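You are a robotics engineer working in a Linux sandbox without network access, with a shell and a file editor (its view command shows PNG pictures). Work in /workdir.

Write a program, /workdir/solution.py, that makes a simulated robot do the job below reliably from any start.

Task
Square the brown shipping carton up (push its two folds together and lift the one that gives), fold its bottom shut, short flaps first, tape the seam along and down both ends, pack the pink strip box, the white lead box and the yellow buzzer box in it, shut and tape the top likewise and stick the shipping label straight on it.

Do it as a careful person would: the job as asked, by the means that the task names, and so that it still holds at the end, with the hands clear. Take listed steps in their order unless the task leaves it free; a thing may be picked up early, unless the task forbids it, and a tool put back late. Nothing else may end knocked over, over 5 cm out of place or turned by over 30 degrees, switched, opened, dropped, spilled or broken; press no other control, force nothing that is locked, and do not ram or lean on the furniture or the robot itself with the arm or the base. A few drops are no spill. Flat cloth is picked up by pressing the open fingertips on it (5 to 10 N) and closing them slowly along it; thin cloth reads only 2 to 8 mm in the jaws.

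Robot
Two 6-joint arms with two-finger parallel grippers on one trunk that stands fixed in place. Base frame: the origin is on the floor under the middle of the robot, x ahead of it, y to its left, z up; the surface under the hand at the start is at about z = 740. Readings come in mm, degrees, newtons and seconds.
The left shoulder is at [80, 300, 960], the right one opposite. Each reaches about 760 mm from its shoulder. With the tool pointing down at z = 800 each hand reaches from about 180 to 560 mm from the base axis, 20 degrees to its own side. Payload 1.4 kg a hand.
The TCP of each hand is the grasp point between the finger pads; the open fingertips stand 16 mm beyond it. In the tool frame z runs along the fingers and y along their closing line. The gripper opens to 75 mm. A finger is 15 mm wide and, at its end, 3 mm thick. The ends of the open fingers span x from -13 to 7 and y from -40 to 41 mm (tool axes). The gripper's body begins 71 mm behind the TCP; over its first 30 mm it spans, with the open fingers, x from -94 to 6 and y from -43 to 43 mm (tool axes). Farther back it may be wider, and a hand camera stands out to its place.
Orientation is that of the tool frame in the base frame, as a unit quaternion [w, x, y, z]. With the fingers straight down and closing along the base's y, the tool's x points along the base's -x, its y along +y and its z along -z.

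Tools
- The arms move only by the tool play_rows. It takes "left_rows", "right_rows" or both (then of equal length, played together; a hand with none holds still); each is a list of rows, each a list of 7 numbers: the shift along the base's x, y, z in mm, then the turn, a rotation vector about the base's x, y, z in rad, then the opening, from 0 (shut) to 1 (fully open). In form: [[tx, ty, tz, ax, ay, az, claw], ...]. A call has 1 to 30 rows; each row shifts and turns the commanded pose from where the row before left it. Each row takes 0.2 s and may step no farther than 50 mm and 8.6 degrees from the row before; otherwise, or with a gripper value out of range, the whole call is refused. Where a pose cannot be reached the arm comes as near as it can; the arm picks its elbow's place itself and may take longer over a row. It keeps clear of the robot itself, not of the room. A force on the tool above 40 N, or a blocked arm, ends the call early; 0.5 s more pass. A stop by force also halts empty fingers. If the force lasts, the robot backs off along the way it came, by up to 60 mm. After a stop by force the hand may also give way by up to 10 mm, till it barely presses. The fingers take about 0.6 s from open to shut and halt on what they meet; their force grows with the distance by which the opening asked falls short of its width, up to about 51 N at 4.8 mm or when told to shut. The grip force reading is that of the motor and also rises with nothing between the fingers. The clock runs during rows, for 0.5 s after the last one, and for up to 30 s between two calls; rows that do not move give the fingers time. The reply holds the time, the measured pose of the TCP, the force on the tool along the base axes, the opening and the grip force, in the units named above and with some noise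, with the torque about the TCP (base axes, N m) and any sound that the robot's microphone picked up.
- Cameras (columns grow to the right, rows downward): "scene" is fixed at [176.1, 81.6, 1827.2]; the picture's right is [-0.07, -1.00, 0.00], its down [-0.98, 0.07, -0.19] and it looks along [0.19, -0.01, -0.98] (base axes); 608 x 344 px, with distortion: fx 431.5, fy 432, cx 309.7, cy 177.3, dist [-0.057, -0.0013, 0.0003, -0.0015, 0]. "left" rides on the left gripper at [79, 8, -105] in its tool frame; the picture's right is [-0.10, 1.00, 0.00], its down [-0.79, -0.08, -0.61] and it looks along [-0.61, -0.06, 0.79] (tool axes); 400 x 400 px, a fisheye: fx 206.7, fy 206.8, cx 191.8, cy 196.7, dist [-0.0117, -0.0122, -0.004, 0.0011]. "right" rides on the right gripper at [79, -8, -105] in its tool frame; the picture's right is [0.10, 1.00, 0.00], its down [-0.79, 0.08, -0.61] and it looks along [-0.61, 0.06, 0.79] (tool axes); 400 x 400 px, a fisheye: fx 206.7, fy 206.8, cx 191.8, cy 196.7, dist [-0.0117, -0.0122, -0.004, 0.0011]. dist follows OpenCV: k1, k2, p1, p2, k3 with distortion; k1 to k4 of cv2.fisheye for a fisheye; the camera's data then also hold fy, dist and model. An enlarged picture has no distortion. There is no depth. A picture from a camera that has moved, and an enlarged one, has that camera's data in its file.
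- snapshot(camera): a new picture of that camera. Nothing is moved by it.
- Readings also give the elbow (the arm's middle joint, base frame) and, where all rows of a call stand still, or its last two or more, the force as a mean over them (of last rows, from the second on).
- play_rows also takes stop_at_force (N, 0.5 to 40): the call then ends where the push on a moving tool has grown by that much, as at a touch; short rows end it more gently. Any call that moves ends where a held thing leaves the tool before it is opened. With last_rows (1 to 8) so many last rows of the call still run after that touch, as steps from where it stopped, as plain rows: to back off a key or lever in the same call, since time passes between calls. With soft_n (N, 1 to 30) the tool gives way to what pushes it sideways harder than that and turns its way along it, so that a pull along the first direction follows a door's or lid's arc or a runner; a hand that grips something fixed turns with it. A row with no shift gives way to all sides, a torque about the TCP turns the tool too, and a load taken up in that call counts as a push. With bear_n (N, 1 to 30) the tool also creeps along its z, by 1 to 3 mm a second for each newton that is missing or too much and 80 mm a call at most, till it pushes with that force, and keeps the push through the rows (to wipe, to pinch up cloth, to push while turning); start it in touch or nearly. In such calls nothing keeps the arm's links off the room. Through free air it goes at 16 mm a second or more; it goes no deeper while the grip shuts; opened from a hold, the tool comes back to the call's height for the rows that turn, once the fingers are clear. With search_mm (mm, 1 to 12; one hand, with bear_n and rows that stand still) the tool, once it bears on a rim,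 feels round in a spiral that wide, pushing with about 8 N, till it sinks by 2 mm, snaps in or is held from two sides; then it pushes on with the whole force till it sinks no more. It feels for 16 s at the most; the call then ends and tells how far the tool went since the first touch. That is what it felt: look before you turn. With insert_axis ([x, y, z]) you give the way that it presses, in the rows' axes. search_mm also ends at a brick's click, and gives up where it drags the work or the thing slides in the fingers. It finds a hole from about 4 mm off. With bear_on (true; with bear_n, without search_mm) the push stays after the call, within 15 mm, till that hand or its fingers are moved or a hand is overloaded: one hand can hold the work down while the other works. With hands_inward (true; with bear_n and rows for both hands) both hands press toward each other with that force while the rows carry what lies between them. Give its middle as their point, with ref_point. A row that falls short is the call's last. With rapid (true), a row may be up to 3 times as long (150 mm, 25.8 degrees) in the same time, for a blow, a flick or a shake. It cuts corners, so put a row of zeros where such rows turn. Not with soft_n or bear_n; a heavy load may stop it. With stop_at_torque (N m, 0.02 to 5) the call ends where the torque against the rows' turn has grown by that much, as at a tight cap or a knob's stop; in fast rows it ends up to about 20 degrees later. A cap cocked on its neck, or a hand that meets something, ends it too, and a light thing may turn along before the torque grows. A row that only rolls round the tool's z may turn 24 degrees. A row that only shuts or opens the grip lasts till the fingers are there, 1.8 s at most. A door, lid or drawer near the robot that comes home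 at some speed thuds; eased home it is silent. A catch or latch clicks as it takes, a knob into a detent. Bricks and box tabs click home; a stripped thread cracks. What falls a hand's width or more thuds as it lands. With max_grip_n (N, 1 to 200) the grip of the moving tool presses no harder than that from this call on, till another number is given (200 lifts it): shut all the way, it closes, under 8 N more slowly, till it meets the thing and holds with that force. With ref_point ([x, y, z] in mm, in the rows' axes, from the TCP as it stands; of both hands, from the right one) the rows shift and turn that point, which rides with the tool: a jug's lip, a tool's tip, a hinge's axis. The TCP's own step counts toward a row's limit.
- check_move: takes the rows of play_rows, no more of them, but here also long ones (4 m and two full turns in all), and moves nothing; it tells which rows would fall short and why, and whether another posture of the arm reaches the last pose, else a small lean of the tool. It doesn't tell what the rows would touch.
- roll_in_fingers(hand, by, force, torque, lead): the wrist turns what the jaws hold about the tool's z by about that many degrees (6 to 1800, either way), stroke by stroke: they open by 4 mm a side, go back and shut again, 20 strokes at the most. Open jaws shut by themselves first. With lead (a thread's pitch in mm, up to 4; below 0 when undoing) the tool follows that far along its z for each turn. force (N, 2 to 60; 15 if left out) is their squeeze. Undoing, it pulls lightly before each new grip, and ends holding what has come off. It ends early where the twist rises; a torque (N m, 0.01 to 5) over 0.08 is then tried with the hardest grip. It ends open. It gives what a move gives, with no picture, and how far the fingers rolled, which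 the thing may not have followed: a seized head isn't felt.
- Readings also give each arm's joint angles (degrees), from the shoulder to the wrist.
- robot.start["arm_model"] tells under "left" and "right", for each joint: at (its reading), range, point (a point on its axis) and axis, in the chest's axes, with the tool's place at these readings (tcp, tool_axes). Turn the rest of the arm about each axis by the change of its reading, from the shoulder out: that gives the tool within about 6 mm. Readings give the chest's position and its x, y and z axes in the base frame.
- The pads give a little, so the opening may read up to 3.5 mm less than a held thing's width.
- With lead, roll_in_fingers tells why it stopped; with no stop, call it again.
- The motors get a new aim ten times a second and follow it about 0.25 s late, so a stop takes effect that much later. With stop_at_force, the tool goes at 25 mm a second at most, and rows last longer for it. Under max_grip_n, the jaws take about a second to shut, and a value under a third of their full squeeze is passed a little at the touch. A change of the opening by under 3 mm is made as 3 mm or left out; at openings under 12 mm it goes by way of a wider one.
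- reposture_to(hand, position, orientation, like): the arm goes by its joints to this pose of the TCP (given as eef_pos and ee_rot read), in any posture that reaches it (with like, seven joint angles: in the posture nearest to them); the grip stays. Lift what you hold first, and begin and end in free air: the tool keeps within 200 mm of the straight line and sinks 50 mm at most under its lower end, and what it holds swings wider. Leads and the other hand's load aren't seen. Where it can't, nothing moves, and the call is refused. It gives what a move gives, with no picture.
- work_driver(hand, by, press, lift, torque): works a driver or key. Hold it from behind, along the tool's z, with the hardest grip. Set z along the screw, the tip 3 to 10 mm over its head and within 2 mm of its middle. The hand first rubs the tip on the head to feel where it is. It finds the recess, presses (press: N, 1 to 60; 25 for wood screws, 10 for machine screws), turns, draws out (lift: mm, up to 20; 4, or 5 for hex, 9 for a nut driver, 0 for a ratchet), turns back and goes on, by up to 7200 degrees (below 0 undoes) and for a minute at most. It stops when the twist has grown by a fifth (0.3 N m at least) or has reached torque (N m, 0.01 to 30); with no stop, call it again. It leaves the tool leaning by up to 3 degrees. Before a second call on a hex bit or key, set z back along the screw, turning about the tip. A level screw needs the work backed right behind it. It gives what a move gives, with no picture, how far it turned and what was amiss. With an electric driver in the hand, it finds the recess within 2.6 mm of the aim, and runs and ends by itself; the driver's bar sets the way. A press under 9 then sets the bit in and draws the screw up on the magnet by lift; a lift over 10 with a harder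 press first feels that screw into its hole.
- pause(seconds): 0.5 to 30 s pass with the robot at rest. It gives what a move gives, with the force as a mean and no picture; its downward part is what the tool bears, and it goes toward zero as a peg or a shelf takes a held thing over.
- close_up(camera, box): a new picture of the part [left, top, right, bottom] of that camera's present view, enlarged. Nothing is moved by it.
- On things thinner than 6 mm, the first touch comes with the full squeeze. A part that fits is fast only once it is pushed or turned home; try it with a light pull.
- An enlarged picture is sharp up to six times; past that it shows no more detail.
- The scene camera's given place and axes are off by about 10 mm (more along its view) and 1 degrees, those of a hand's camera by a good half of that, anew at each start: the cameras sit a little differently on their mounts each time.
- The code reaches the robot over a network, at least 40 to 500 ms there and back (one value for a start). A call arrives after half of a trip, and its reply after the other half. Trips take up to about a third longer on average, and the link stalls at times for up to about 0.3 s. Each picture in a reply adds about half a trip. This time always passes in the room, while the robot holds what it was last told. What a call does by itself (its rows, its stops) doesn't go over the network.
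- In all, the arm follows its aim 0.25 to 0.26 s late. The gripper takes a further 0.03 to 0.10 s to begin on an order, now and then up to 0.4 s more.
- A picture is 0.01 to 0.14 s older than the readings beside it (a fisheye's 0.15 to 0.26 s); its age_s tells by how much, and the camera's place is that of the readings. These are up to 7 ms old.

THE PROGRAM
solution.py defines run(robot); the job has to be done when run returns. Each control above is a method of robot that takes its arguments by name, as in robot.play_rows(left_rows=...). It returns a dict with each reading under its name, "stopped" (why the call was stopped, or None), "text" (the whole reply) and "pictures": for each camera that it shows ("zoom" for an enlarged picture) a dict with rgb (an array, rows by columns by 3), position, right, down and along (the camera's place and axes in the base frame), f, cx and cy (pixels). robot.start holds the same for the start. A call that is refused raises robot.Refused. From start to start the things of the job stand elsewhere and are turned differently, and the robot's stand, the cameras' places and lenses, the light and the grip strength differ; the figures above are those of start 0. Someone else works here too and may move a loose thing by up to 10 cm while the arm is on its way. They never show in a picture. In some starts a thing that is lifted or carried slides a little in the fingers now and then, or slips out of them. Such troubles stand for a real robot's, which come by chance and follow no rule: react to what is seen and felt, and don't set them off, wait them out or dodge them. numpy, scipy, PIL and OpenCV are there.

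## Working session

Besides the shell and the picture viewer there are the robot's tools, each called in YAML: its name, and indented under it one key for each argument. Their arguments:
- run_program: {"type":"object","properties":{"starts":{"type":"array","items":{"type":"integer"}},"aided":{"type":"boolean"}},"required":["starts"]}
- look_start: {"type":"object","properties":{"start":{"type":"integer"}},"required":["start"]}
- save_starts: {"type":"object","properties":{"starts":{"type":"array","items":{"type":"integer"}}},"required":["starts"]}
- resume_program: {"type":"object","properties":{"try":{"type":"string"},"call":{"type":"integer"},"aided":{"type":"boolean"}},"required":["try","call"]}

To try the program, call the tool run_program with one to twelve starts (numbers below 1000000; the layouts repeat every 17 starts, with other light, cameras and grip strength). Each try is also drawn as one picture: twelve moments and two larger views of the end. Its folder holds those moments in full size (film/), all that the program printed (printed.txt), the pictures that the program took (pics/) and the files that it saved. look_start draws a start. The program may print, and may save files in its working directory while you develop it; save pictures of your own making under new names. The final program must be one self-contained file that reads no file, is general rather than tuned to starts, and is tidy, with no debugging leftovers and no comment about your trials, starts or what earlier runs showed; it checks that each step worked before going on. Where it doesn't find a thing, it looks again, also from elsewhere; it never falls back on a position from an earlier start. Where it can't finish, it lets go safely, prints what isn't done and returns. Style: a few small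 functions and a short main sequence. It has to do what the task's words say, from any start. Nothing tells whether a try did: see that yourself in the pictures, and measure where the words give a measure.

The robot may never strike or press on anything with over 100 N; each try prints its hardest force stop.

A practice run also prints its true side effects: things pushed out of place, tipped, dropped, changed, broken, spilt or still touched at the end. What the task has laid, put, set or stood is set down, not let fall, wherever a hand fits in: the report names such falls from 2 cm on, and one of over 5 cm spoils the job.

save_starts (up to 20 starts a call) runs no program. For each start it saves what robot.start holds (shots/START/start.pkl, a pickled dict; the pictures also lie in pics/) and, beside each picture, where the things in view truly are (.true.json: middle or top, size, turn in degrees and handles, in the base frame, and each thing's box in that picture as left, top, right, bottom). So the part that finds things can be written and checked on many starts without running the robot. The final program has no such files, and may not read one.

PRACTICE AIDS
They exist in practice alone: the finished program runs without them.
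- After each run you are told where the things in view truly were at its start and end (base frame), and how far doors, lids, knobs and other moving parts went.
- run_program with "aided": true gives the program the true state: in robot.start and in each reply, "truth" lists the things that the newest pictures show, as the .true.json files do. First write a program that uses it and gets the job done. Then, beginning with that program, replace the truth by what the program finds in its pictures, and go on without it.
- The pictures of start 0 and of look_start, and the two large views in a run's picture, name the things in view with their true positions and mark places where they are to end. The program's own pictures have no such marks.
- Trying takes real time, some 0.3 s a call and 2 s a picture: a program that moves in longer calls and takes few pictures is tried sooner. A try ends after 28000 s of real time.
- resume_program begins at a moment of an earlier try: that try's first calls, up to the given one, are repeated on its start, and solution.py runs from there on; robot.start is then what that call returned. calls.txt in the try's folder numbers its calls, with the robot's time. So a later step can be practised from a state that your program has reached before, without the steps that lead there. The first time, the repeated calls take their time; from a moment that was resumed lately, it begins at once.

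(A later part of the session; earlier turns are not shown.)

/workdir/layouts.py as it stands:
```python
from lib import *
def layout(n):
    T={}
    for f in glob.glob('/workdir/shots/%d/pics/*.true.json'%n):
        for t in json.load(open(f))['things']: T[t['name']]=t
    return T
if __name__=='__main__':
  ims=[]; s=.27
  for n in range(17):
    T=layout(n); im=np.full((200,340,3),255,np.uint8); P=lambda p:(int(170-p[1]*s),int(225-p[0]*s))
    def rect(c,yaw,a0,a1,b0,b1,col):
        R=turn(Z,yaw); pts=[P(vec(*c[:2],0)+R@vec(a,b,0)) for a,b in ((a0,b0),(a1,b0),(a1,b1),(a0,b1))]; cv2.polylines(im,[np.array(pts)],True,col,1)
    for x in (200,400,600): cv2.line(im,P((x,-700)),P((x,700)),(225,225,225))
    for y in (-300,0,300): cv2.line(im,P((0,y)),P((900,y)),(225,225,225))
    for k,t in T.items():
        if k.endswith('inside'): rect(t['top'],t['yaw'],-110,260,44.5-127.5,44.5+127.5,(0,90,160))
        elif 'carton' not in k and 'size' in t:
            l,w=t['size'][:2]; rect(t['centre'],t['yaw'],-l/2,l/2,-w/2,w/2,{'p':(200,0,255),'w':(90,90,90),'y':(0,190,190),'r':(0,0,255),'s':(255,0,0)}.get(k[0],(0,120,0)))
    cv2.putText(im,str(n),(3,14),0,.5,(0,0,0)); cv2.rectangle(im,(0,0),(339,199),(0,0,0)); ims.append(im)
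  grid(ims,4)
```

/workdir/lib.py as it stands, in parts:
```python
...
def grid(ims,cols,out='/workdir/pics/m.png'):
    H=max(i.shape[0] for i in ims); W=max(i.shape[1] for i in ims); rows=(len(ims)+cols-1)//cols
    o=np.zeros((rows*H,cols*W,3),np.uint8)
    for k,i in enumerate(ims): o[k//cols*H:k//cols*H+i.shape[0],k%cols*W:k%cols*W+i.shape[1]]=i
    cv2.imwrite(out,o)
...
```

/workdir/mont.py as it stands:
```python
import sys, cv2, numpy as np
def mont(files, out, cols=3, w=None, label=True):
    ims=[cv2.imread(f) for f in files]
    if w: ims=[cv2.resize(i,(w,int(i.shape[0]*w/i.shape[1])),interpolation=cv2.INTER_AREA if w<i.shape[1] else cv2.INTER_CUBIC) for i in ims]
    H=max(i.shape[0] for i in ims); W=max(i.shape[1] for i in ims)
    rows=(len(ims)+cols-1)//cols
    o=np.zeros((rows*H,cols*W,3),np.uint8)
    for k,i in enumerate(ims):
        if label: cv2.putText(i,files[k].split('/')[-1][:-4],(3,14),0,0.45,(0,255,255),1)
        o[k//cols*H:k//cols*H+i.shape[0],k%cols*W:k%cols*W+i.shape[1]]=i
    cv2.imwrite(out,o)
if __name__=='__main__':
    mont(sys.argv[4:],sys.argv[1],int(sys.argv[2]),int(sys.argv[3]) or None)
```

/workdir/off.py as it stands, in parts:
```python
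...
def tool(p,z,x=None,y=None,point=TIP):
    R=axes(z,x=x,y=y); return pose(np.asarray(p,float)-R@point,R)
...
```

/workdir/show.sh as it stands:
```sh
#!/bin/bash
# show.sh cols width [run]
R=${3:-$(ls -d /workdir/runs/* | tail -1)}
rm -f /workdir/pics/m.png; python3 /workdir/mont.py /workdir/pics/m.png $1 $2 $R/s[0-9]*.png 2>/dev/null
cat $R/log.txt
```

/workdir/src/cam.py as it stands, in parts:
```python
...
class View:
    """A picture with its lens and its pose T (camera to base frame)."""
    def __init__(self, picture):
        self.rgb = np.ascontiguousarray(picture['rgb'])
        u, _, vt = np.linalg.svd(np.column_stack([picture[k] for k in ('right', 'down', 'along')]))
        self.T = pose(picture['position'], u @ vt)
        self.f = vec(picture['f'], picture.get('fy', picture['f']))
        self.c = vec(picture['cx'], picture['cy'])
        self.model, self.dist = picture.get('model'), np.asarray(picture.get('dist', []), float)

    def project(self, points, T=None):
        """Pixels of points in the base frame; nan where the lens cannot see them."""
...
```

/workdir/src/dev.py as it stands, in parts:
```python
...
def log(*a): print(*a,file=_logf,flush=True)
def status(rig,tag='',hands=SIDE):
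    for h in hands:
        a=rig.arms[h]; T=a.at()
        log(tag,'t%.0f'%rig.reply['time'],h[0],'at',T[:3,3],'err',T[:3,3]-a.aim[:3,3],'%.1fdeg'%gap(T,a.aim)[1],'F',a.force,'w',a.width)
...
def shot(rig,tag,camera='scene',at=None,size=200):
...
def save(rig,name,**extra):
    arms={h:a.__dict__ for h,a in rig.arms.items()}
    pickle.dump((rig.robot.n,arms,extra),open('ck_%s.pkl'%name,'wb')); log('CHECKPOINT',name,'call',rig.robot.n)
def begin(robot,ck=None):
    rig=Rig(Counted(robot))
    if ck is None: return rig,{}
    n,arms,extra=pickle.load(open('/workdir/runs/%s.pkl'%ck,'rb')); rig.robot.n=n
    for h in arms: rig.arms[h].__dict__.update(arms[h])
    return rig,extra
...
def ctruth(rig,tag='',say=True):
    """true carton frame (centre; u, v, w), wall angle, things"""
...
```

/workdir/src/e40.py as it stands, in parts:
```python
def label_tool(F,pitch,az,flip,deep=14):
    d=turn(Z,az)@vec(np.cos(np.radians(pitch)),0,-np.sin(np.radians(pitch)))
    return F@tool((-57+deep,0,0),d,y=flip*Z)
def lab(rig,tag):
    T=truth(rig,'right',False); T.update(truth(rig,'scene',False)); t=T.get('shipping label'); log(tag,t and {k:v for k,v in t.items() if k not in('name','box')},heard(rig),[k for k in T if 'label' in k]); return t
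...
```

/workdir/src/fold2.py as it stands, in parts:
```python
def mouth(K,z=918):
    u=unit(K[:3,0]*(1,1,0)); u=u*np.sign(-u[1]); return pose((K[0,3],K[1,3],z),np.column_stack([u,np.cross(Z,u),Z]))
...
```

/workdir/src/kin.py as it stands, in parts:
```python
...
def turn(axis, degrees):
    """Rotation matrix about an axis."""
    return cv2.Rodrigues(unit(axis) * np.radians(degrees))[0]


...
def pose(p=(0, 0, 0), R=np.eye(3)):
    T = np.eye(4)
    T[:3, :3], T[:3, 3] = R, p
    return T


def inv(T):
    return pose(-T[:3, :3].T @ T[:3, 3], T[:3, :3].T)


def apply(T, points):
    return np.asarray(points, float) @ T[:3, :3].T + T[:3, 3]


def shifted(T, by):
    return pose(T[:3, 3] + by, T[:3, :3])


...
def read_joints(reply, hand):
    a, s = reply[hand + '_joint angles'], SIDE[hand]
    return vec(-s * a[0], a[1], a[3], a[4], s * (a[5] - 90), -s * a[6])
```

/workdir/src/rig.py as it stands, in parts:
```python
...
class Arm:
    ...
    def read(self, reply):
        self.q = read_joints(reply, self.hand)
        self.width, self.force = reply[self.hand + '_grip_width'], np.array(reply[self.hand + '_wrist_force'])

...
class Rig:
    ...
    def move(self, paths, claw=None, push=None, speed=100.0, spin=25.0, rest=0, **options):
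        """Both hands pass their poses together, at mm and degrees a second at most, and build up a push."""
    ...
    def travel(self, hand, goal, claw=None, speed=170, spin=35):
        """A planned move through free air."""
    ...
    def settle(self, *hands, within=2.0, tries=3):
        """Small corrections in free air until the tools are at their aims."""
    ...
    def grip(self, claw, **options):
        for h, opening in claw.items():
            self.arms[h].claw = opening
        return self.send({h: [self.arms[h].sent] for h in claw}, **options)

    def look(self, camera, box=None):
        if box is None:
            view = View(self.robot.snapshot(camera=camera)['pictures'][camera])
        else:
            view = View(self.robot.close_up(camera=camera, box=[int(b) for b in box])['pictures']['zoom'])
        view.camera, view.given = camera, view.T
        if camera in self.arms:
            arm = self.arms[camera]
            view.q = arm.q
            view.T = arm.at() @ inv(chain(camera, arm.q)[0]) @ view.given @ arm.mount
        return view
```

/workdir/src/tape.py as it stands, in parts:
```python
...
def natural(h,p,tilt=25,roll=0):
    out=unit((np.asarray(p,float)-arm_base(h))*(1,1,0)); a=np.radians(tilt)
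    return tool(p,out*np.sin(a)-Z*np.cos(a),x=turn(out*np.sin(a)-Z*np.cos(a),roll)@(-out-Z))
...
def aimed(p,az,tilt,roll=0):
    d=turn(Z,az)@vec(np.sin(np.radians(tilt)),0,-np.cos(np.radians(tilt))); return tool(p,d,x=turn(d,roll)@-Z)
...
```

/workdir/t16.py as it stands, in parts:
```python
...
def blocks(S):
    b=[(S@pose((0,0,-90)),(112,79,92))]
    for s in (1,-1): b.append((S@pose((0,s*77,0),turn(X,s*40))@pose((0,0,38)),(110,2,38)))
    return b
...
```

```bash
cd /workdir; sed -n '1,5p' src/e40.py > src/e41.py; cat >> src/e41.py <<'E'
def lay(S,u,w,z,pitch):
    a=np.radians(pitch); return S@tool((u,w,z),(-np.cos(a),0,-np.sin(a)),y=Z)
def run(robot):
    rig,ex=begin(robot,'095_start0/ck_clear'); L,R=rig.arms['left'],rig.arms['right']; rig.blocks['gun']=(ex['G'],(160,70,32))
    note0=note; globals()['note']=lambda rig,K,th,T:(note0(rig,K,th,T),rig.blocks.update(carton=(K,(114,79,54))))
    K,th,T=ctruth(rig); S=mouth(K,845)
    rig.travel('left',natural('left',(420,330,900)))
    t=lab(rig,'label'); F=pose(t['centre'],turn(Z,t['yaw']+90))
    rig.travel('right',label_tool(F,30,0,1,-30),40/75); rig.settle('right')
    rig.move({'right':label_tool(F,30,0,1,14)},speed=40); rig.settle('right'); status(rig,'at',['right']); shot(rig,'at','right')
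    rig.grip({'right':0})
    rig.move({'right':[shifted(R.aim,-25*F[:3,0]+20*Z),shifted(R.aim,-40*F[:3,0]+120*Z)]},speed=50); status(rig,'up',['right']); lab(rig,'up')
    R.held=[(-3,0,40,42),(-3,0,90,42)]
    rig.travel('right',lay(S,20,-38,115,30)); rig.settle('right'); lab(rig,'over'); shot(rig,'over',at=(400,0,860),size=150); save(rig,'over',S=S,G=ex['G'])
    for u,z in ((20,85),(28,60),(38,35),(43,15),(43,6)):
        rig.move({'right':lay(S,u,-38,z,32)},speed=40); rig.settle('right'); t=lab(rig,'z%d'%z); log(apply(inv(S),t['centre']))
        if z in (60,15): shot(rig,'z%d'%z,'right')
    shot(rig,'down',at=(400,0,860),size=150)
    p=lambda u,z:aimed(apply(S,(u,-38,z)),-60,25)
    rig.travel('left',p(-40,40),0); rig.move({'left':p(-40,0)},push={'left':-8*Z},speed=40); t=lab(rig,'pressed'); save(rig,'pressed',S=S,G=ex['G'])
    rig.move({'right':lay(S,43,-38,11,32)},{'right':14/75}); lab(rig,'opened'); shot(rig,'opened','right')
    rig.move({'right':lay(S,90,-38,22,32)},speed=30); t=lab(rig,'out'); log(apply(inv(S),t['centre'])); shot(rig,'out','right'); R.held=()
    rig.move({'right':lay(S,160,-38,60,32)})
    rig.move({'left':[p(0,0),p(45,0)]},speed=50); t=lab(rig,'wiped'); log(apply(inv(S),t['centre']))
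    rig.move({'left':[p(45,40),p(-150,60)]},push={'left':0*Z}); t=lab(rig,'end'); log(apply(inv(S),t['centre'])); ctruth(rig); shot(rig,'end',at=(400,0,860),size=150)
E
./b.sh src/fold2.py src/fold3.py src/gun.py src/tape.py src/carry.py src/cage.py src/e41.py
```

```text
(no output)
```

resume_program:
  try: "095_start0"
  call: 644
  aided: true

```text
start 0: the program ran to its end; ended at 855 s after 73 calls; force stops 0; side effects: none; picture: runs/096_start0/film.png
truly, at the start (base frame, mm): pink strip box middle [420.0, 270.0, 758.0], turned 171.0 degrees; brown shipping carton inside top [348.0, 84.0, 818.0], turned -87.0 degrees; white lead box middle [317.0, 406.0, 759.0], turned -175.0 degrees; yellow buzzer box middle [477.0, 471.0, 757.0], turned 65.0 degrees; shipping label middle [613.0, -229.0, 815.0], turned -101.0 degrees; brown shipping carton back bottom flap middle [311.0, -68.0, 751.0], turned to 0.0 degrees (shut 90.0, open 0.0); brown shipping carton front bottom flap middle [303.0, 81.0, 742.0], turned to 0.0 degrees (shut 90.0, open 0.0); brown shipping carton left bottom flap middle [306.0, 117.0, 748.0], turned to 0.0 degrees (shut 90.0, open 0.0); brown shipping carton back wall middle [400.0, -64.0, 751.0], turned to 178.0 degrees (shut 90.0, open 0.0); brown shipping carton left wall middle [390.0, 121.0, 748.0], turned to 2.0 degrees (shut 90.0, open 0.0); brown shipping carton back top flap middle [489.0, -59.0, 751.0], turned to 0.0 degrees (shut 90.0, open 0.0); brown shipping carton front top flap middle [481.0, 91.0, 742.0], turned to 0.0 degrees (shut 90.0, open 0.0); brown shipping carton left top flap middle [475.0, 126.0, 748.0], turned to 0.0 degrees (shut 90.0, open 0.0)
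truly, at the end (base frame, mm): brown shipping carton middle [481.0, 25.0, 792.0], turned -75.0 degrees; shipping label middle [390.0, -16.0, 845.0], turned 15.0 degrees; brown shipping carton right top flap middle [425.0, -70.0, 839.0], turned to 89.9 degrees (shut 90.0, open 0.0); brown shipping carton right wall middle [436.0, -106.0, 792.0], turned to 87.4 degrees (shut 90.0, open 0.0); brown shipping carton left top flap middle [391.0, 74.0, 839.0], turned to 89.9 degrees (shut 90.0, open 0.0); brown shipping carton back top flap middle [371.0, -11.0, 843.0], turned to 90.1 degrees (shut 90.0, open 0.0); brown shipping carton left wall middle [379.0, 110.0, 792.0], turned to 87.4 degrees (shut 90.0, open 0.0); brown shipping carton front top flap middle [444.0, 15.0, 843.0], turned to 90.2 degrees (shut 90.0, open 0.0); brown shipping carton back wall middle [334.0, -21.0, 792.0], turned to 92.6 degrees (shut 90.0, open 0.0); red tape gun middle [393.0, -397.0, 769.0], turned 59.0 degrees; label feeder middle [639.0, -234.0, 777.0], turned -101.0 degrees; leaflet middle [710.0, 144.0, 873.0], turned -80.0 degrees
truly, parts that move: brown shipping carton back bottom flap turns from 90 (shut) to 0 (open) degrees: 0 at the start, 0 to 0 on the way, 0 at the end; brown shipping carton front bottom flap turns from 90 (shut) to 0 (open) degrees: 0 at the start, 0 to 0 on the way, 0 at the end; brown shipping carton left bottom flap turns from 90 (shut) to 0 (open) degrees: 0 at the start, 0 to 0 on the way, 0 at the end; brown shipping carton back wall turns from 90 (shut) to 0 (open) degrees: 178 at the start, 92.5 to 178 on the way, 92.6 at the end; brown shipping carton left wall turns from 90 (shut) to 0 (open) degrees: 2 at the start, 2 to 87.5 on the way, 87.4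 at the end; brown shipping carton back top flap turns from 90 (shut) to 0 (open) degrees: 0 at the start, 0 to 90.2 on the way, 90.1 at the end; brown shipping carton front top flap turns from 90 (shut) to 0 (open) degrees: 0 at the start, 0 to 90.3 on the way, 90.2 at the end; brown shipping carton left top flap turns from 90 (shut) to 0 (open) degrees: 0 at the start, 0 to 90 on the way, 89.9 at the end
```

```bash
cd /workdir; ./show.sh 4 400 | cut -c1-250
```

```text
    th=88 bT=90 fT=90 lT=90 rT=90 | c [397.   31.8 792.3] yaw -77.1 uz -0.00 v [-0. -0.  1.] 
label {'centre': [613.0, -229.0, 815.0], 'size': [76.0, 114.0, 0.0], 'yaw': -101.0, 'tilt': 0, 'foot_top_z': [814.0, 816.0]} [] ['shipping label', 'label feeder']
at t809 r at [ 556.7 -215.7  821.6] err [-1.  -0.4 -1.4] 0.7deg F [-3.4 -0.8  3.2] w 39.8
up t814 r at [ 517.3 -207.2  938.4] err [-1.2  0.4 -4.6] 0.8deg F [ 0.6 -1.1 -2.8] w 0.2
up {'centre': [560.0, -221.0, 904.0], 'size': [76.0, 114.0, 0.0], 'yaw': -100.0, 'tilt': 44, 'foot_top_z': [867.0, 942.0]} [] ['shipping label', 'label feeder']
over {'centre': [373.0, 29.0, 937.0], 'size': [76.0, 114.0, 0.0], 'yaw': 14.0, 'tilt': 43, 'foot_top_z': [900.0, 974.0]} [] ['shipping label', 'label feeder']
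CHECKPOINT over call 667
z85 {'centre': [375.0, 28.0, 902.0], 'size': [76.0, 114.0, 0.0], 'yaw': 14.0, 'tilt': 45, 'foot_top_z': [863.0, 941.0]} [] ['shipping label', 'label feeder']
[ -1.3 -22.3  57. ]
z60 {'centre': [375.0, 23.0, 881.0], 'size': [76.0, 114.0, 0.0], 'yaw': 14.0, 'tilt': 41, 'foot_top_z': [845.0, 916.0]} [] ['shipping label', 'label feeder']
[  3.6 -23.4  36. ]
z35 {'centre': [377.0, 19.0, 868.0], 'size': [76.0, 114.0, 0.0], 'yaw': 14.0, 'tilt': 24, 'foot_top_z': [845.0, 892.0]} [] ['shipping label', 'label feeder']
[  8.  -22.3  23. ]
z15 {'centre': [380.0, 18.0, 859.0], 'size': [76.0, 114.0, 0.0], 'yaw': 14.0, 'tilt': 12, 'foot_top_z': [845.0, 874.0]} [] ['shipping label', 'label feeder']
[  9.6 -19.6  14. ]
z6 {'centre': [376.0, 15.0, 855.0], 'size': [76.0, 114.0, 0.0], 'yaw': 13.0, 'tilt': 0, 'foot_top_z': [845.0, 865.0]} [] ['shipping label', 'label feeder']
[ 11.6 -24.2  10. ]
pressed {'centre': [376.0, 15.0, 855.0], 'size': [76.0, 114.0, 0.0], 'yaw': 13.0, 'tilt': 0, 'foot_top_z': [845.0, 865.0]} [] ['shipping label', 'label feeder']
CHECKPOINT pressed call 700
opened {'centre': [376.0, 14.0, 853.0], 'size': [76.0, 114.0, 0.0], 'yaw': 13.0, 'tilt': 8, 'foot_top_z': [845.0, 861.0]} [] ['shipping label', 'label feeder']
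out {'centre': [377.0, 13.0, 845.0], 'size': [76.0, 114.0, 0.0], 'yaw': 13.0, 'tilt': 0, 'foot_top_z': [845.0, 845.0]} [] ['shipping label', 'label feeder']
[ 13.8 -23.7   0. ]
wiped {'centre': [385.0, -6.0, 845.0], 'size': [76.0, 114.0, 0.0], 'yaw': 14.0, 'tilt': 0, 'foot_top_z': [845.0, 845.0]} [] ['shipping label', 'label feeder']
[ 34.1 -20.1   0. ]
end {'centre': [390.0, -16.0, 845.0], 'size': [76.0, 114.0, 0.0], 'yaw': 15.0, 'tilt': 0, 'foot_top_z': [845.0, 845.0]} [] ['shipping label', 'label feeder']
[ 45.  -17.5   0. ]
    th=87 bT=90 fT=90 lT=90 rT=90 | c [407.5   2.  792.2] yaw -75.3 uz -0.00 v [-0. -0.  1.] 
```

View /workdir/pics/m.png

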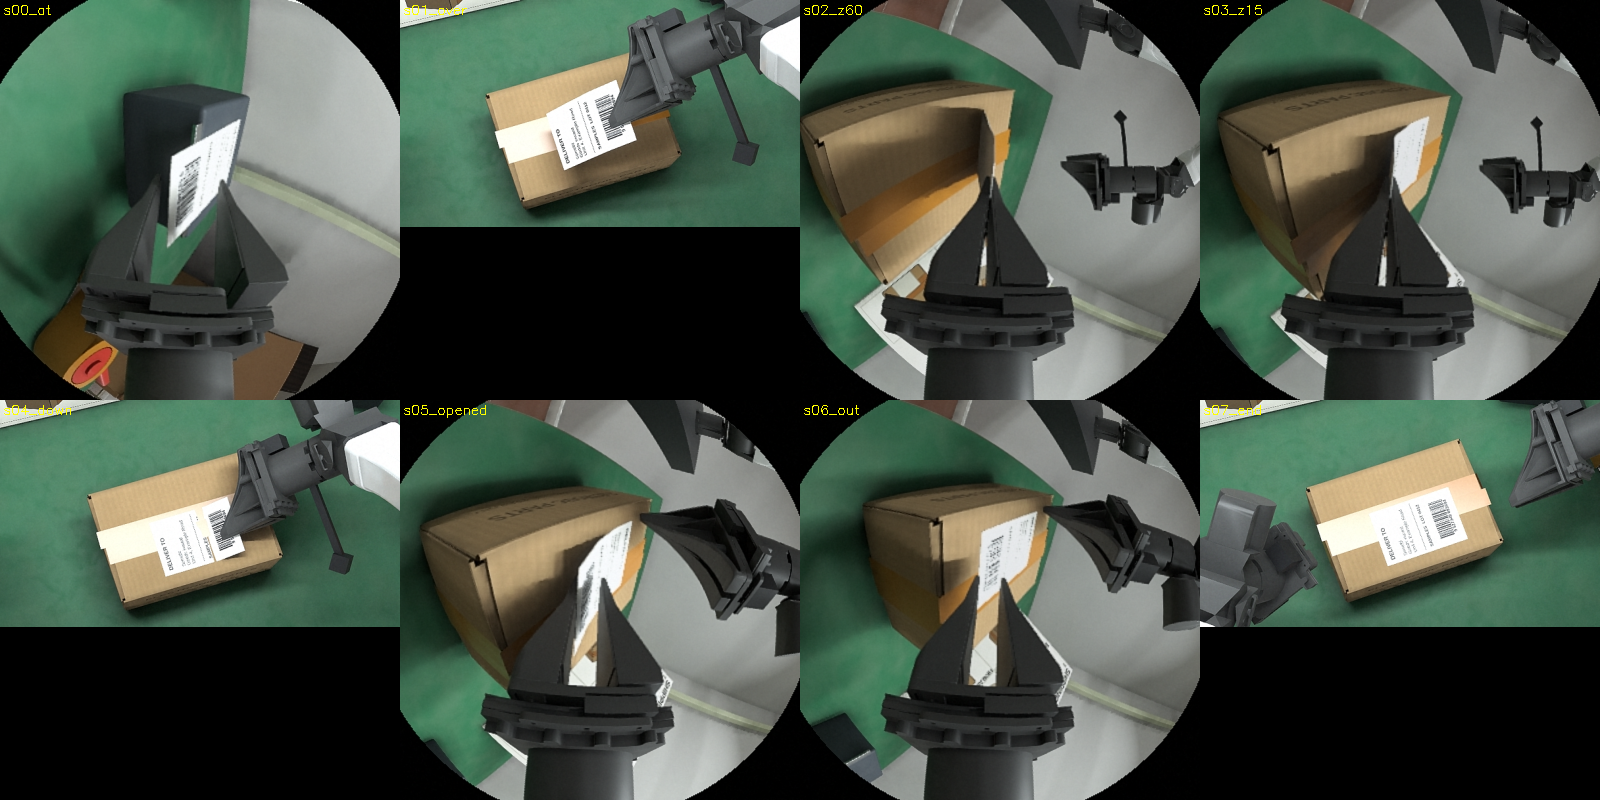

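```bash
cd /workdir; cat cal3.py; echo ------; cat cal4.py; echo -----; time python3 cal4.py 2>&1 | tail -30
```

```text
from calfit import *
run=sys.argv[1]; C=pose((float(sys.argv[2]),float(sys.argv[3]),740),turn(Z,float(sys.argv[4])))
out=pickle.load(open(run+'/cal.pkl','rb')); res=[]; ims=[]
for n,pic,r,sent in out:
    v=View(pic); ch=chroma(v); P,D=samples(carton_segs(C)); x=np.zeros(6)
    for R in (24,14,8,4,3):
        g,q,nn=search(v,v.T@delta(x),P,D,R,'carton',ch)
        f=lambda x:np.r_[np.nan_to_num(((v.project(P[g],v.T@delta(x))-q[g])*nn[g]).sum(1)),x[:3]/(5 if R>6 else 20),x[3:]/5]
        s=least_squares(f,x,loss='soft_l1',f_scale=max(.5,R/10)); x=s.x
    res.append(dict(n=n,v=v,g=g,q=q[g],nn=nn[g],x=x,r=r,sent=sent,rms=np.std(s.fun[:-6]))); ims.append(cv2.resize(draw(v,carton_segs(C),v.T@delta(x)),(150,150),interpolation=cv2.INTER_AREA))
pickle.dump(res,open(run+'/fit0.pkl','wb')); grid(ims[::3],10)
for o in res[::4]: print(o['n'][0],read_joints(o['r'],o['n']).round(0),o['x'].round(1),o['g'].sum(),o['rms'].round(2))
------
from calfit import *
exec(open('src/rig.py').read().split('class Arm')[0].replace('from kin import *','').replace('from cam import *',''))
run=sys.argv[1]; C0=pose((float(sys.argv[2]),float(sys.argv[3]),740),turn(Z,float(sys.argv[4])))
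obs=[o for o in pickle.load(open(run+'/fit0.pkl','rb')) if o['g'].sum()>60]
for o in obs:
    n=o['n']; o['Q']=read_joints(o['r'],n); o['M']=inv(chain(n,o['Q'])[0])@o['v'].T; o['tau']=weight_torques(n,o['Q']); o['dq']=joints_for(n,o['sent'])[0]-o['Q']
P0=samples(carton_segs(C0))[0]; L0=apply(inv(C0),P0)
N=48
def tool_of(n,Q,p,mode,dq=0):
    q=Q+p[:6]; tau=weight_torques(n,Q)
    if 'g' in mode: q=q+p[12:18]*tau
    if 'b' in mode: q=q+p[18:24]*np.tanh(tau/0.05)
    if 'f' in mode: q=q+p[24:30]*np.sign(dq)
    if 's' in mode: q=q+p[30:36]*np.sin(np.radians(Q))+p[36:42]*np.cos(np.radians(Q))
    T=chain(n,q)[0]
    if 'B' in mode: B=pose(arm_base(n)); T=B@delta(p[42:48])@inv(B)@T
    return T
for mode in sys.argv[5:]:
    def f(p,split=False):
        e=p[2*N:]; C=C0@delta(vec(e[0],e[1],0,0,0,e[2])); r=[]
        L=L0+np.stack([np.where(L0[:,0]<-109,-e[3],np.where(L0[:,0]>259,e[4],0)),np.where(np.abs(L0[:,1])>127,np.sign(L0[:,1])*e[5],0),0*L0[:,0]],1); P=apply(C,L)
        for o in obs:
            pp=p[:N] if o['n']=='left' else p[N:2*N]
            r.append(np.nan_to_num(((o['v'].project(P[o['g']],tool_of(o['n'],o['Q'],pp,mode,o['dq'])@o['M']@delta(pp[6:12]))-o['q'])*o['nn']).sum(1))[::3])
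        if split: return r
        pri=np.r_[[3]*6,[5]*3,[2]*3,[2]*6,[1]*24,[3]*3,[1]*3]
        return np.r_[np.concatenate(r),p[:N]/pri,p[N:2*N]/pri,e[:3]*3,e[3:]/3]
    act=np.r_[np.ones(12),['g' in mode]*6,['b' in mode]*6,['f' in mode]*6,['s' in mode]*12,['B' in mode]*6]; act=np.r_[act,act,np.ones(6)]>0
    def full(x): p=np.zeros(2*N+6); p[act]=x; return p
    s=least_squares(lambda x:f(full(x)),np.zeros(act.sum()),loss='soft_l1',f_scale=1,max_nfev=8); p=full(s.x)
    print(mode,'rms',np.std(np.concatenate(f(p,True))).round(3),p[2*N:])
    for k in (0,1): a=p[k*N:k*N+N].reshape(-1,6); print(a[np.abs(a).sum(1)>0])
    Q=vec(4.3,6.4,127.1,-1.2,53.8,117); print('gun pose tcp shift',tool_of('right',Q,p[N:2*N],mode)[:3,3]-chain('right',Q)[0][:3,3])
Q=vec(4.3,6.4,127.1,-1.2,53.8,117); print('old',chain('right',Q+vec(-0.5,-0.7,-0.1,2.8,0.25,0.76)+JOINT_GIVE*weight_torques('right',Q))[0][:3,3]-chain('right',Q)[0][:3,3])
-----
Traceback (most recent call last):
  File "/workdir/cal4.py", line 3, in <module>
    run=sys.argv[1]; C0=pose((float(sys.argv[2]),float(sys.argv[3]),740),turn(Z,float(sys.argv[4])))
        ~~~~~~~~^^^
IndexError: list index out of range
real	0m0.582s
user	0m0.594s
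sys	0m0.093s
```

```bash
cd /workdir; python3 - <<'E'
from lib import *
ims=[]
for n in range(17):
    s=pickle.load(open('shots/%d/start.pkl'%n,'rb')); im=s['pictures']['scene']['rgb'][:,:,::-1]; im=cv2.resize(im,(400,int(400*im.shape[0]/im.shape[1])),interpolation=cv2.INTER_AREA); cv2.putText(im,str(n),(3,14),0,.5,(0,255,255)); ims.append(im)
    p=s['pictures']['scene']; print(n,p['rgb'].shape[:2],np.array(p['position']).round(),round(p['f']),s['left_eef_pos'],s['right_eef_pos'],s['pictures']['left']['rgb'].shape[:2],round(s['pictures']['left']['f']), s['chest position'])
grid(ims,4)
E
```

```text
0 (344, 608) [ 176.   82. 1827.] 432 [303.7, 307.8, 1006.7] [269.2, 2.4, 954.9] (400, 400) 207 [-0.2, -0.1, 960.1]
1 (344, 608) [ 128.  333. 2103.] 402 [337.1, 207.8, 982.5] [263.8, -62.7, 1009.0] (400, 400) 207 [-0.0, -0.1, 959.9]
2 (344, 608) [ 347.   46. 1783.] 343 [304.2, 137.3, 1012.6] [313.6, -107.4, 954.4] (400, 400) 207 [-0.1, -0.0, 959.9]
3 (344, 608) [ 297.   75. 1820.] 386 [338.4, 205.6, 982.7] [266.0, -63.3, 987.3] (400, 400) 207 [0.2, -0.1, 960.0]
4 (344, 608) [  56.  176. 2134.] 451 [253.8, 473.8, 1006.8] [310.9, -118.2, 954.3] (400, 400) 207 [0.1, -0.0, 960.1]
5 (344, 608) [  58.  -83. 2136.] 451 [318.1, 92.0, 954.6] [304.1, -133.2, 954.1] (400, 400) 207 [-0.0, -0.0, 960.0]
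6 (344, 608) [ 283.  224. 1770.] 283 [290.9, 163.2, 1019.9] [252.6, -95.9, 1013.2] (400, 400) 207 [0.2, 0.1, 959.9]
7 (344, 608) [ 184. -251. 1767.] 394 [325.9, 222.0, 953.4] [285.4, -422.6, 981.6] (400, 400) 207 [0.1, 0.2, 959.9]
8 (344, 608) [  87. -839. 1841.] 451 [355.4, 173.3, 954.1] [317.6, -529.7, 956.3] (400, 400) 207 [0.1, 0.1, 960.1]
9 (344, 608) [   7. -853. 1136.] 451 [351.8, 179.0, 953.9] [312.3, -108.6, 954.0] (400, 400) 207 [-0.0, -0.1, 960.0]
10 (344, 608) [ 207.  206. 1827.] 437 [235.1, 495.6, 950.6] [324.6, -77.3, 953.3] (400, 400) 207 [0.1, -0.2, 959.8]
11 (344, 608) [  68.  -50. 2105.] 451 [335.0, 210.2, 954.0] [314.7, -103.6, 954.1] (400, 400) 207 [-0.1, 0.1, 960.0]
12 (344, 608) [ 247.  270. 1742.] 391 [352.8, 178.0, 953.9] [318.8, -96.1, 954.1] (400, 400) 207 [-0.2, 0.1, 959.9]
13 (344, 608) [ 104.  293. 1823.] 362 [318.8, 90.2, 955.1] [344.9, -191.0, 953.7] (400, 400) 207 [-0.1, 0.2, 960.0]
14 (344, 608) [ 216.  119. 1798.] 380 [259.4, 83.8, 989.5] [350.1, -181.3, 953.6] (400, 400) 207 [0.0, -0.1, 959.8]
15 (344, 608) [ 168.  325. 1724.] 335 [320.9, 229.5, 953.8] [269.5, -30.2, 953.9] (400, 400) 207 [0.1, 0.1, 960.0]
16 (344, 608) [  -52. -1035.  1676.] 451 [269.9, 38.4, 978.3] [310.2, -242.4, 953.1] (400, 400) 207 [-0.0, 0.1, 960.1]
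```

View /workdir/pics/m.png

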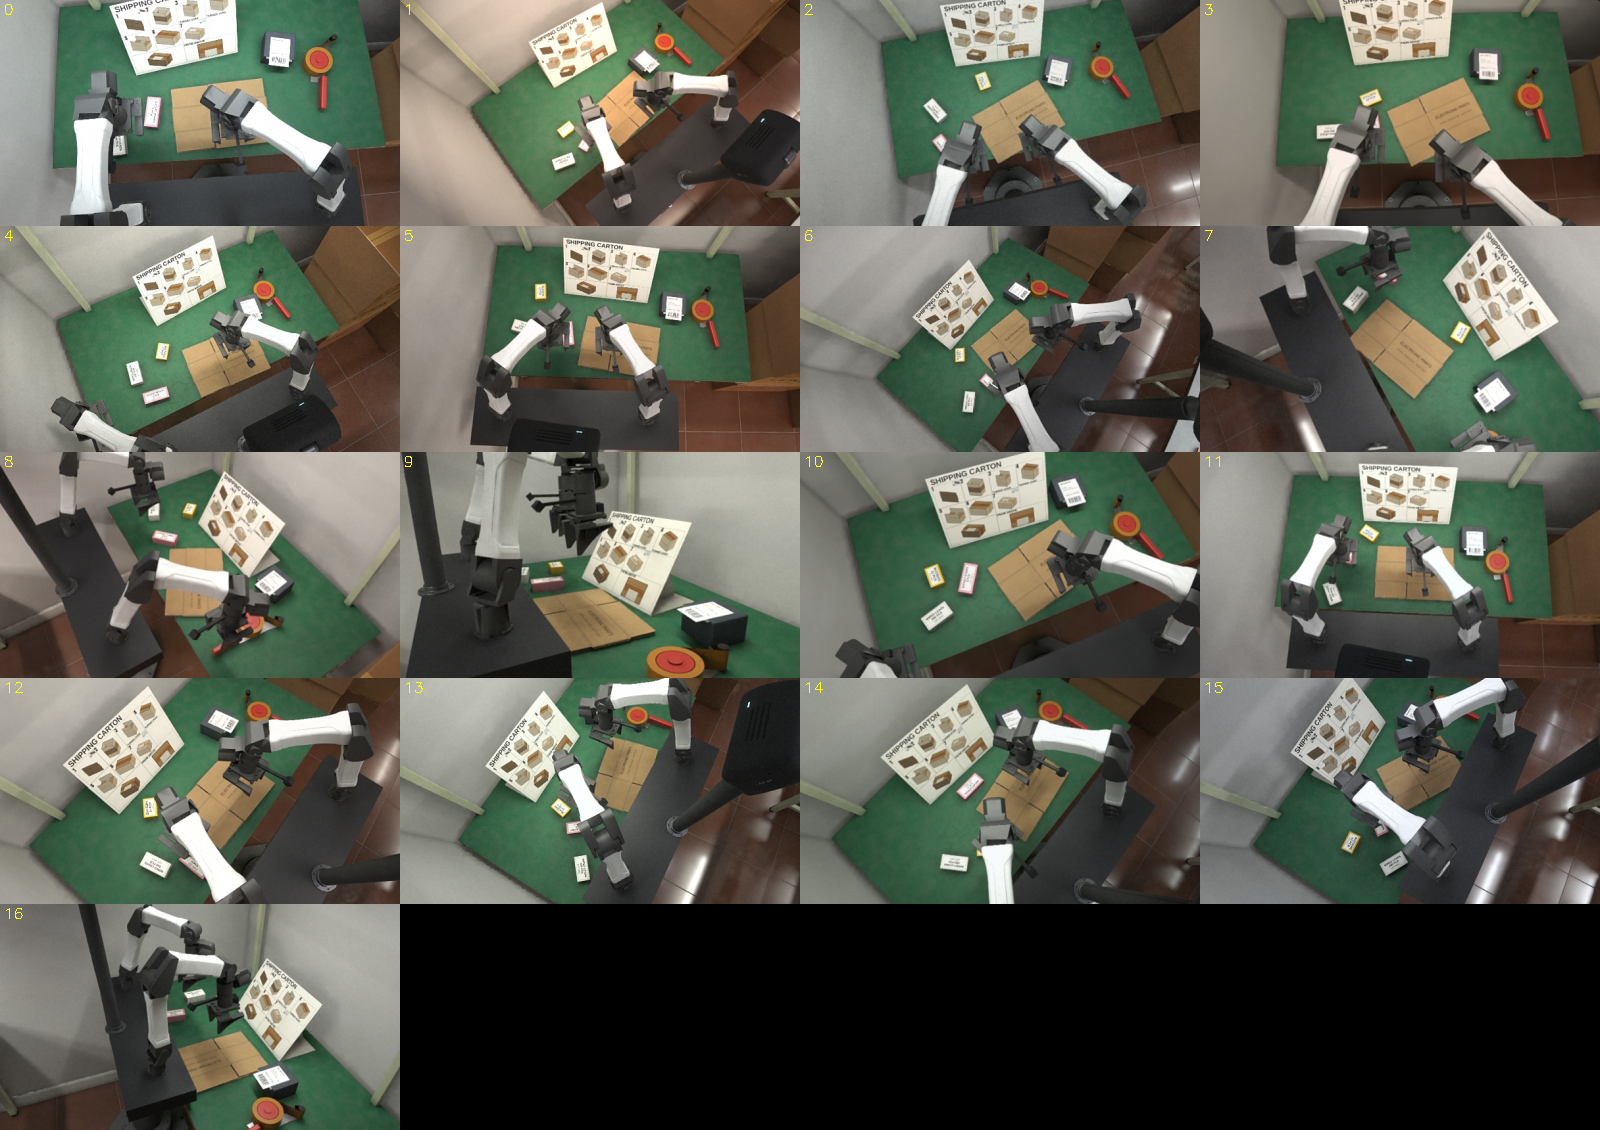

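```bash
cd /workdir; cat calfit.py; ls runs/033_start0 | head -20; time python3 cal4.py runs/033_start0 392 86 -87 - g gf gbfsB 2>&1 | tail -60
```

```text
from lib import *
from scipy.ndimage import map_coordinates
def chroma(v):
    f=cv2.GaussianBlur(v.rgb.astype(np.float32),(0,0),0.6); s=f.sum(2)+15
    return (f[...,0]-f[...,1])/s, s/3
def samples(segs,step=8):
    P=[];D=[]
    for a,b in segs:
        n=max(2,int(np.linalg.norm(b-a)/step)); t=(np.arange(n)+.5)/n
        P.append(a+np.outer(t,b-a)); D.append(np.tile(unit(b-a),(n,1)))
    return np.vstack(P),np.vstack(D)
def search(v,T,P,D,R,kind,ch):
    px=v.project(P,T); t=v.project(P+D,T)-px; t/=np.linalg.norm(t,axis=1,keepdims=True); n=np.stack([-t[:,1],t[:,0]],1)  # outward for ccw loops seen from above
    s=np.arange(-R-3,R+3.01,.5); xy=np.nan_to_num(px[:,None]+s[None,:,None]*n[:,None],nan=-50)
    rg=map_coordinates(ch[0],[xy[...,1],xy[...,0]],order=1,cval=np.nan); br=map_coordinates(ch[1],[xy[...,1],xy[...,0]],order=1,cval=np.nan)
    i=slice(0,-12);o=slice(12,None)
    if kind=='carton': ok=(rg[:,i]>0.03)&(rg[:,o]<-0.07); g=rg[:,5:-7]-rg[:,7:-5]
    if kind=='table': ok=(rg[:,i]<-0.07)&(rg[:,o]>-0.02)&(br[:,o]>25); g=-(rg[:,5:-7]-rg[:,7:-5])
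    if kind=='leaflet': ok=(br[:,i]>150)&(np.abs(rg[:,i])<.03)&(br[:,i]-br[:,o]>25); g=br[:,5:-7]-br[:,7:-5]
    if kind=='carton': 
        red=map_coordinates(v.rgb[...,0].astype(np.float32),[xy[...,1],xy[...,0]],order=1); g=red[:,5:-7]-red[:,7:-5]
    g=np.nan_to_num(g); sc=np.where(ok,g,-1); k=sc.argmax(1); good=(sc.max(1)>0)&(k>0)&(k<sc.shape[1]-1); k=np.clip(k,1,sc.shape[1]-2); r=np.arange(len(k))
    a,b,c=g[r,k-1],g[r,k],g[r,k+1]; off=s[6:-6][k]+.5*np.clip(.5*(a-c)/np.minimum(a-2*b+c,-1e-6),-1,1)
    return good,px+off[:,None]*n,n
def delta(x): return pose(x[:3],cv2.Rodrigues(np.radians(x[3:6]))[0])
def carton_segs(C,g=(0,0,0)):
    a=-110-g[0];b=260+g[1];w=127.5+g[2]
    return place(C,[(vec(a,-w,4),vec(40,-w,4)),(vec(45,-w,12),vec(b,-w,12)),(vec(b,-w,13),vec(b,w,13)),(vec(b,w,12),vec(45,w,12)),(vec(40,w,4),vec(a,w,4)),(vec(a,w,6),vec(a,-w,6))])
def leaflet_segs(x):
    T=pose(x[:3],turn(Z,x[3])@turn(X,x[4])); w,h=x[5]/2,x[6]/2
    return place(T,loop([(-w,-h,0),(w,-h,0),(w,h,0),(-w,h,0)]))
if __name__=='__main__':
    run=sys.argv[1]; C=pose((float(sys.argv[2]),float(sys.argv[3]),740),turn(Z,float(sys.argv[4])))
    st,out=pickle.load(open(run+'/cal.pkl','rb'))
    V=[(n,View(r["pictures"][n]),out[i+1][1],c) for i,(n,r,c) in enumerate(out) if n in SIDE]
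    res=[];ims=[]
    for n,v,r,c in V:
        ch=chroma(v); P,D=samples(carton_segs(C)); x=np.zeros(6)
        for R in (22,12,6,3,3):
            g,q,nn=search(v,v.T@delta(x),P,D,R,'carton',ch)
            f=lambda x:np.r_[np.nan_to_num(((v.project(P[g],v.T@delta(x))-q[g])*nn[g]).sum(1)),x[:3]/(5 if R>6 else 20),x[3:]/5]
            s=least_squares(f,x,loss='soft_l1',f_scale=max(.5,R/10)); x=s.x
        print(n,read_joints(r,n).round(0),x,g.sum(),np.std(s.fun[:-6]).round(2))
        res.append(x); ims.append(draw(v,carton_segs(C),v.T@delta(x)))
    pickle.dump(res,open(run+'/fit0.pkl','wb'))
cal.pkl
calls.txt
film
film.png
fit0.pkl
log.txt
pics
printed.txt
solution.py
- rms 1.358 [ 2.58  0.01 -1.56 -1.37  1.26  0.31]
[[-1.49 -0.32  0.39 -2.61 -0.44 -0.13]
 [-0.2   0.47 -0.62 -0.39  0.18  0.53]]
[[-1.55  0.67 -0.15  2.56  0.19  0.82]
 [ 0.59 -0.39  0.44 -0.1  -0.01 -0.58]]
gun pose tcp shift [  2.56 -10.23  -7.92]
g rms 0.882 [ 6.95  1.5  -2.16 -4.92  2.74 -0.45]
[[-1.89 -1.31  0.65 -3.3  -0.73 -0.09]
 [-0.09  1.76  1.81  0.12  0.21  0.48]
 [-0.    0.11 -0.02  0.29  0.71  0.96]]
[[-2.19 -0.17  0.23  2.55  0.1   1.19]
 [ 1.04 -2.24  1.23 -0.33  0.08 -0.99]
 [-0.    0.06  0.01  0.52  0.51 -0.01]]
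gun pose tcp shift [  2.59 -14.85  -8.53]
gf rms 0.838 [ 6.76  1.79 -2.15 -4.9   2.54 -0.53]
[[-1.87 -1.39  0.79 -3.36 -0.71 -0.22]
 [-0.21  1.59  1.97  0.09  0.16  0.62]
 [-0.    0.12 -0.04  0.37  0.7   1.16]
 [-0.06 -0.05 -0.05 -0.04 -0.03 -0.07]]
[[-2.14 -0.15  0.19  2.58  0.04  1.36]
 [ 1.18 -2.5   1.25 -0.35  0.13 -1.15]
 [ 0.    0.07 -0.02  0.55  0.36  0.1 ]
 [-0.05 -0.09 -0.   -0.01 -0.03 -0.05]]
gun pose tcp shift [  3.19 -14.56  -8.24]
gbfsB rms 0.834 [ 1.13  0.54 -1.09 -0.92  0.47  0.22]
[[-0.5  -0.96  1.04 -3.56 -0.73 -0.21]
 [-0.21  0.69  0.36 -0.07  0.24  0.56]
 [-0.    0.    0.07 -0.18  0.16 -0.05]
 [ 0.   -0.92  0.99  0.15  0.06  0.39]
 [-0.08 -0.05 -0.03 -0.03 -0.   -0.09]
 [ 0.46  0.75 -0.11 -0.14  0.28  0.1 ]
 [ 0.35 -1.23  0.02 -0.21  0.03 -0.09]
 [-1.53  0.86 -0.36  0.57  0.71 -0.48]]
[[-0.5   0.48 -0.01  1.86  0.26  1.17]
 [ 0.89 -1.42  0.44 -0.22  0.05 -0.79]
 [-0.    0.04 -0.13  0.62  0.13  0.06]
 [-0.    0.46 -0.01  0.04  0.02 -0.01]
 [-0.06 -0.06 -0.   -0.03 -0.03 -0.08]
 [-0.18 -0.34 -0.21  0.7  -0.03 -0.04]
 [ 0.03  0.4  -0.13  0.32  0.06 -0.07]
 [ 0.67  0.52 -0.14 -0.31 -0.79 -0.48]]
gun pose tcp shift [ 3.58 -5.53 -6.31]
old [-4.55 -3.72 -7.39]
real	0m34.343s
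user	0m36.960s
sys	0m0.162s
```

```bash
cd /workdir; python3 -c "
import cv2,scipy,numpy; print(cv2.__version__,scipy.__version__,numpy.__version__,hasattr(cv2,'SIFT_create'))
from layouts import *
for n in range(17):
    T=layout(n); t=T.get('leaflet'); print(n,t and (t['centre'],t['yaw'],t['size'],t['tilt']), T.get('red tape gun',{}).get('centre'))
"
cat > ba1.py <<'E'
from lib import *
exec(open('src/rig.py').read().split('class Arm')[0].replace('from kin import *','').replace('from cam import *',''))
out=pickle.load(open('runs/033_start0/cal.pkl','rb'))
V=[]
for n,pic,r,sent in out:
    v=View(pic); v.camera=n; v.q=read_joints(r,n); v.given=v.T; v.sent=sent; V.append(v)
def flat(v,F,xs,ys):
    g=np.stack(np.meshgrid(xs,ys),-1); P=apply(F,np.dstack([g,0*g[...,0]]))
    px=np.nan_to_num(v.project(P),nan=-9).astype(np.float32); return cv2.remap(v.rgb,px[...,0],px[...,1],cv2.INTER_CUBIC),px
if __name__=='__main__':
    ims=[]
    for v in V[::12]:
        ims.append(v.rgb[:,:,::-1]); ims.append(cv2.resize(flat(v,pose((0,0,755)),np.arange(150,750,1.5),np.arange(-500,500,1.5))[0][:,:,::-1],(400,400)))
    grid(ims,4)
E
python3 ba1.py
```

```text
4.12.0 1.16.1 2.3.5 True
0 None None
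1 None None
2 None None
3 None None
4 None None
5 ([729.0, -122.0, 873.0], -95.0, [420.0, 193.0, 265.0], 0) None
6 None None
7 None [381.0, -492.0, 769.0]
8 None [483.0, -482.0, 769.0]
9 None None
10 None [464.0, -455.0, 769.0]
11 ([719.0, -30.0, 873.0], -90.0, [420.0, 193.0, 265.0], 0) None
12 None None
13 None [323.0, -478.0, 769.0]
14 ([726.0, -84.0, 873.0], -93.0, [420.0, 193.0, 265.0], 0) [479.0, -562.0, 769.0]
15 ([694.0, -5.0, 873.0], -87.0, [420.0, 193.0, 265.0], 0) None
16 ([669.0, -130.0, 873.0], -90.0, [420.0, 193.0, 265.0], 0) [344.0, -576.0, 769.0]
```

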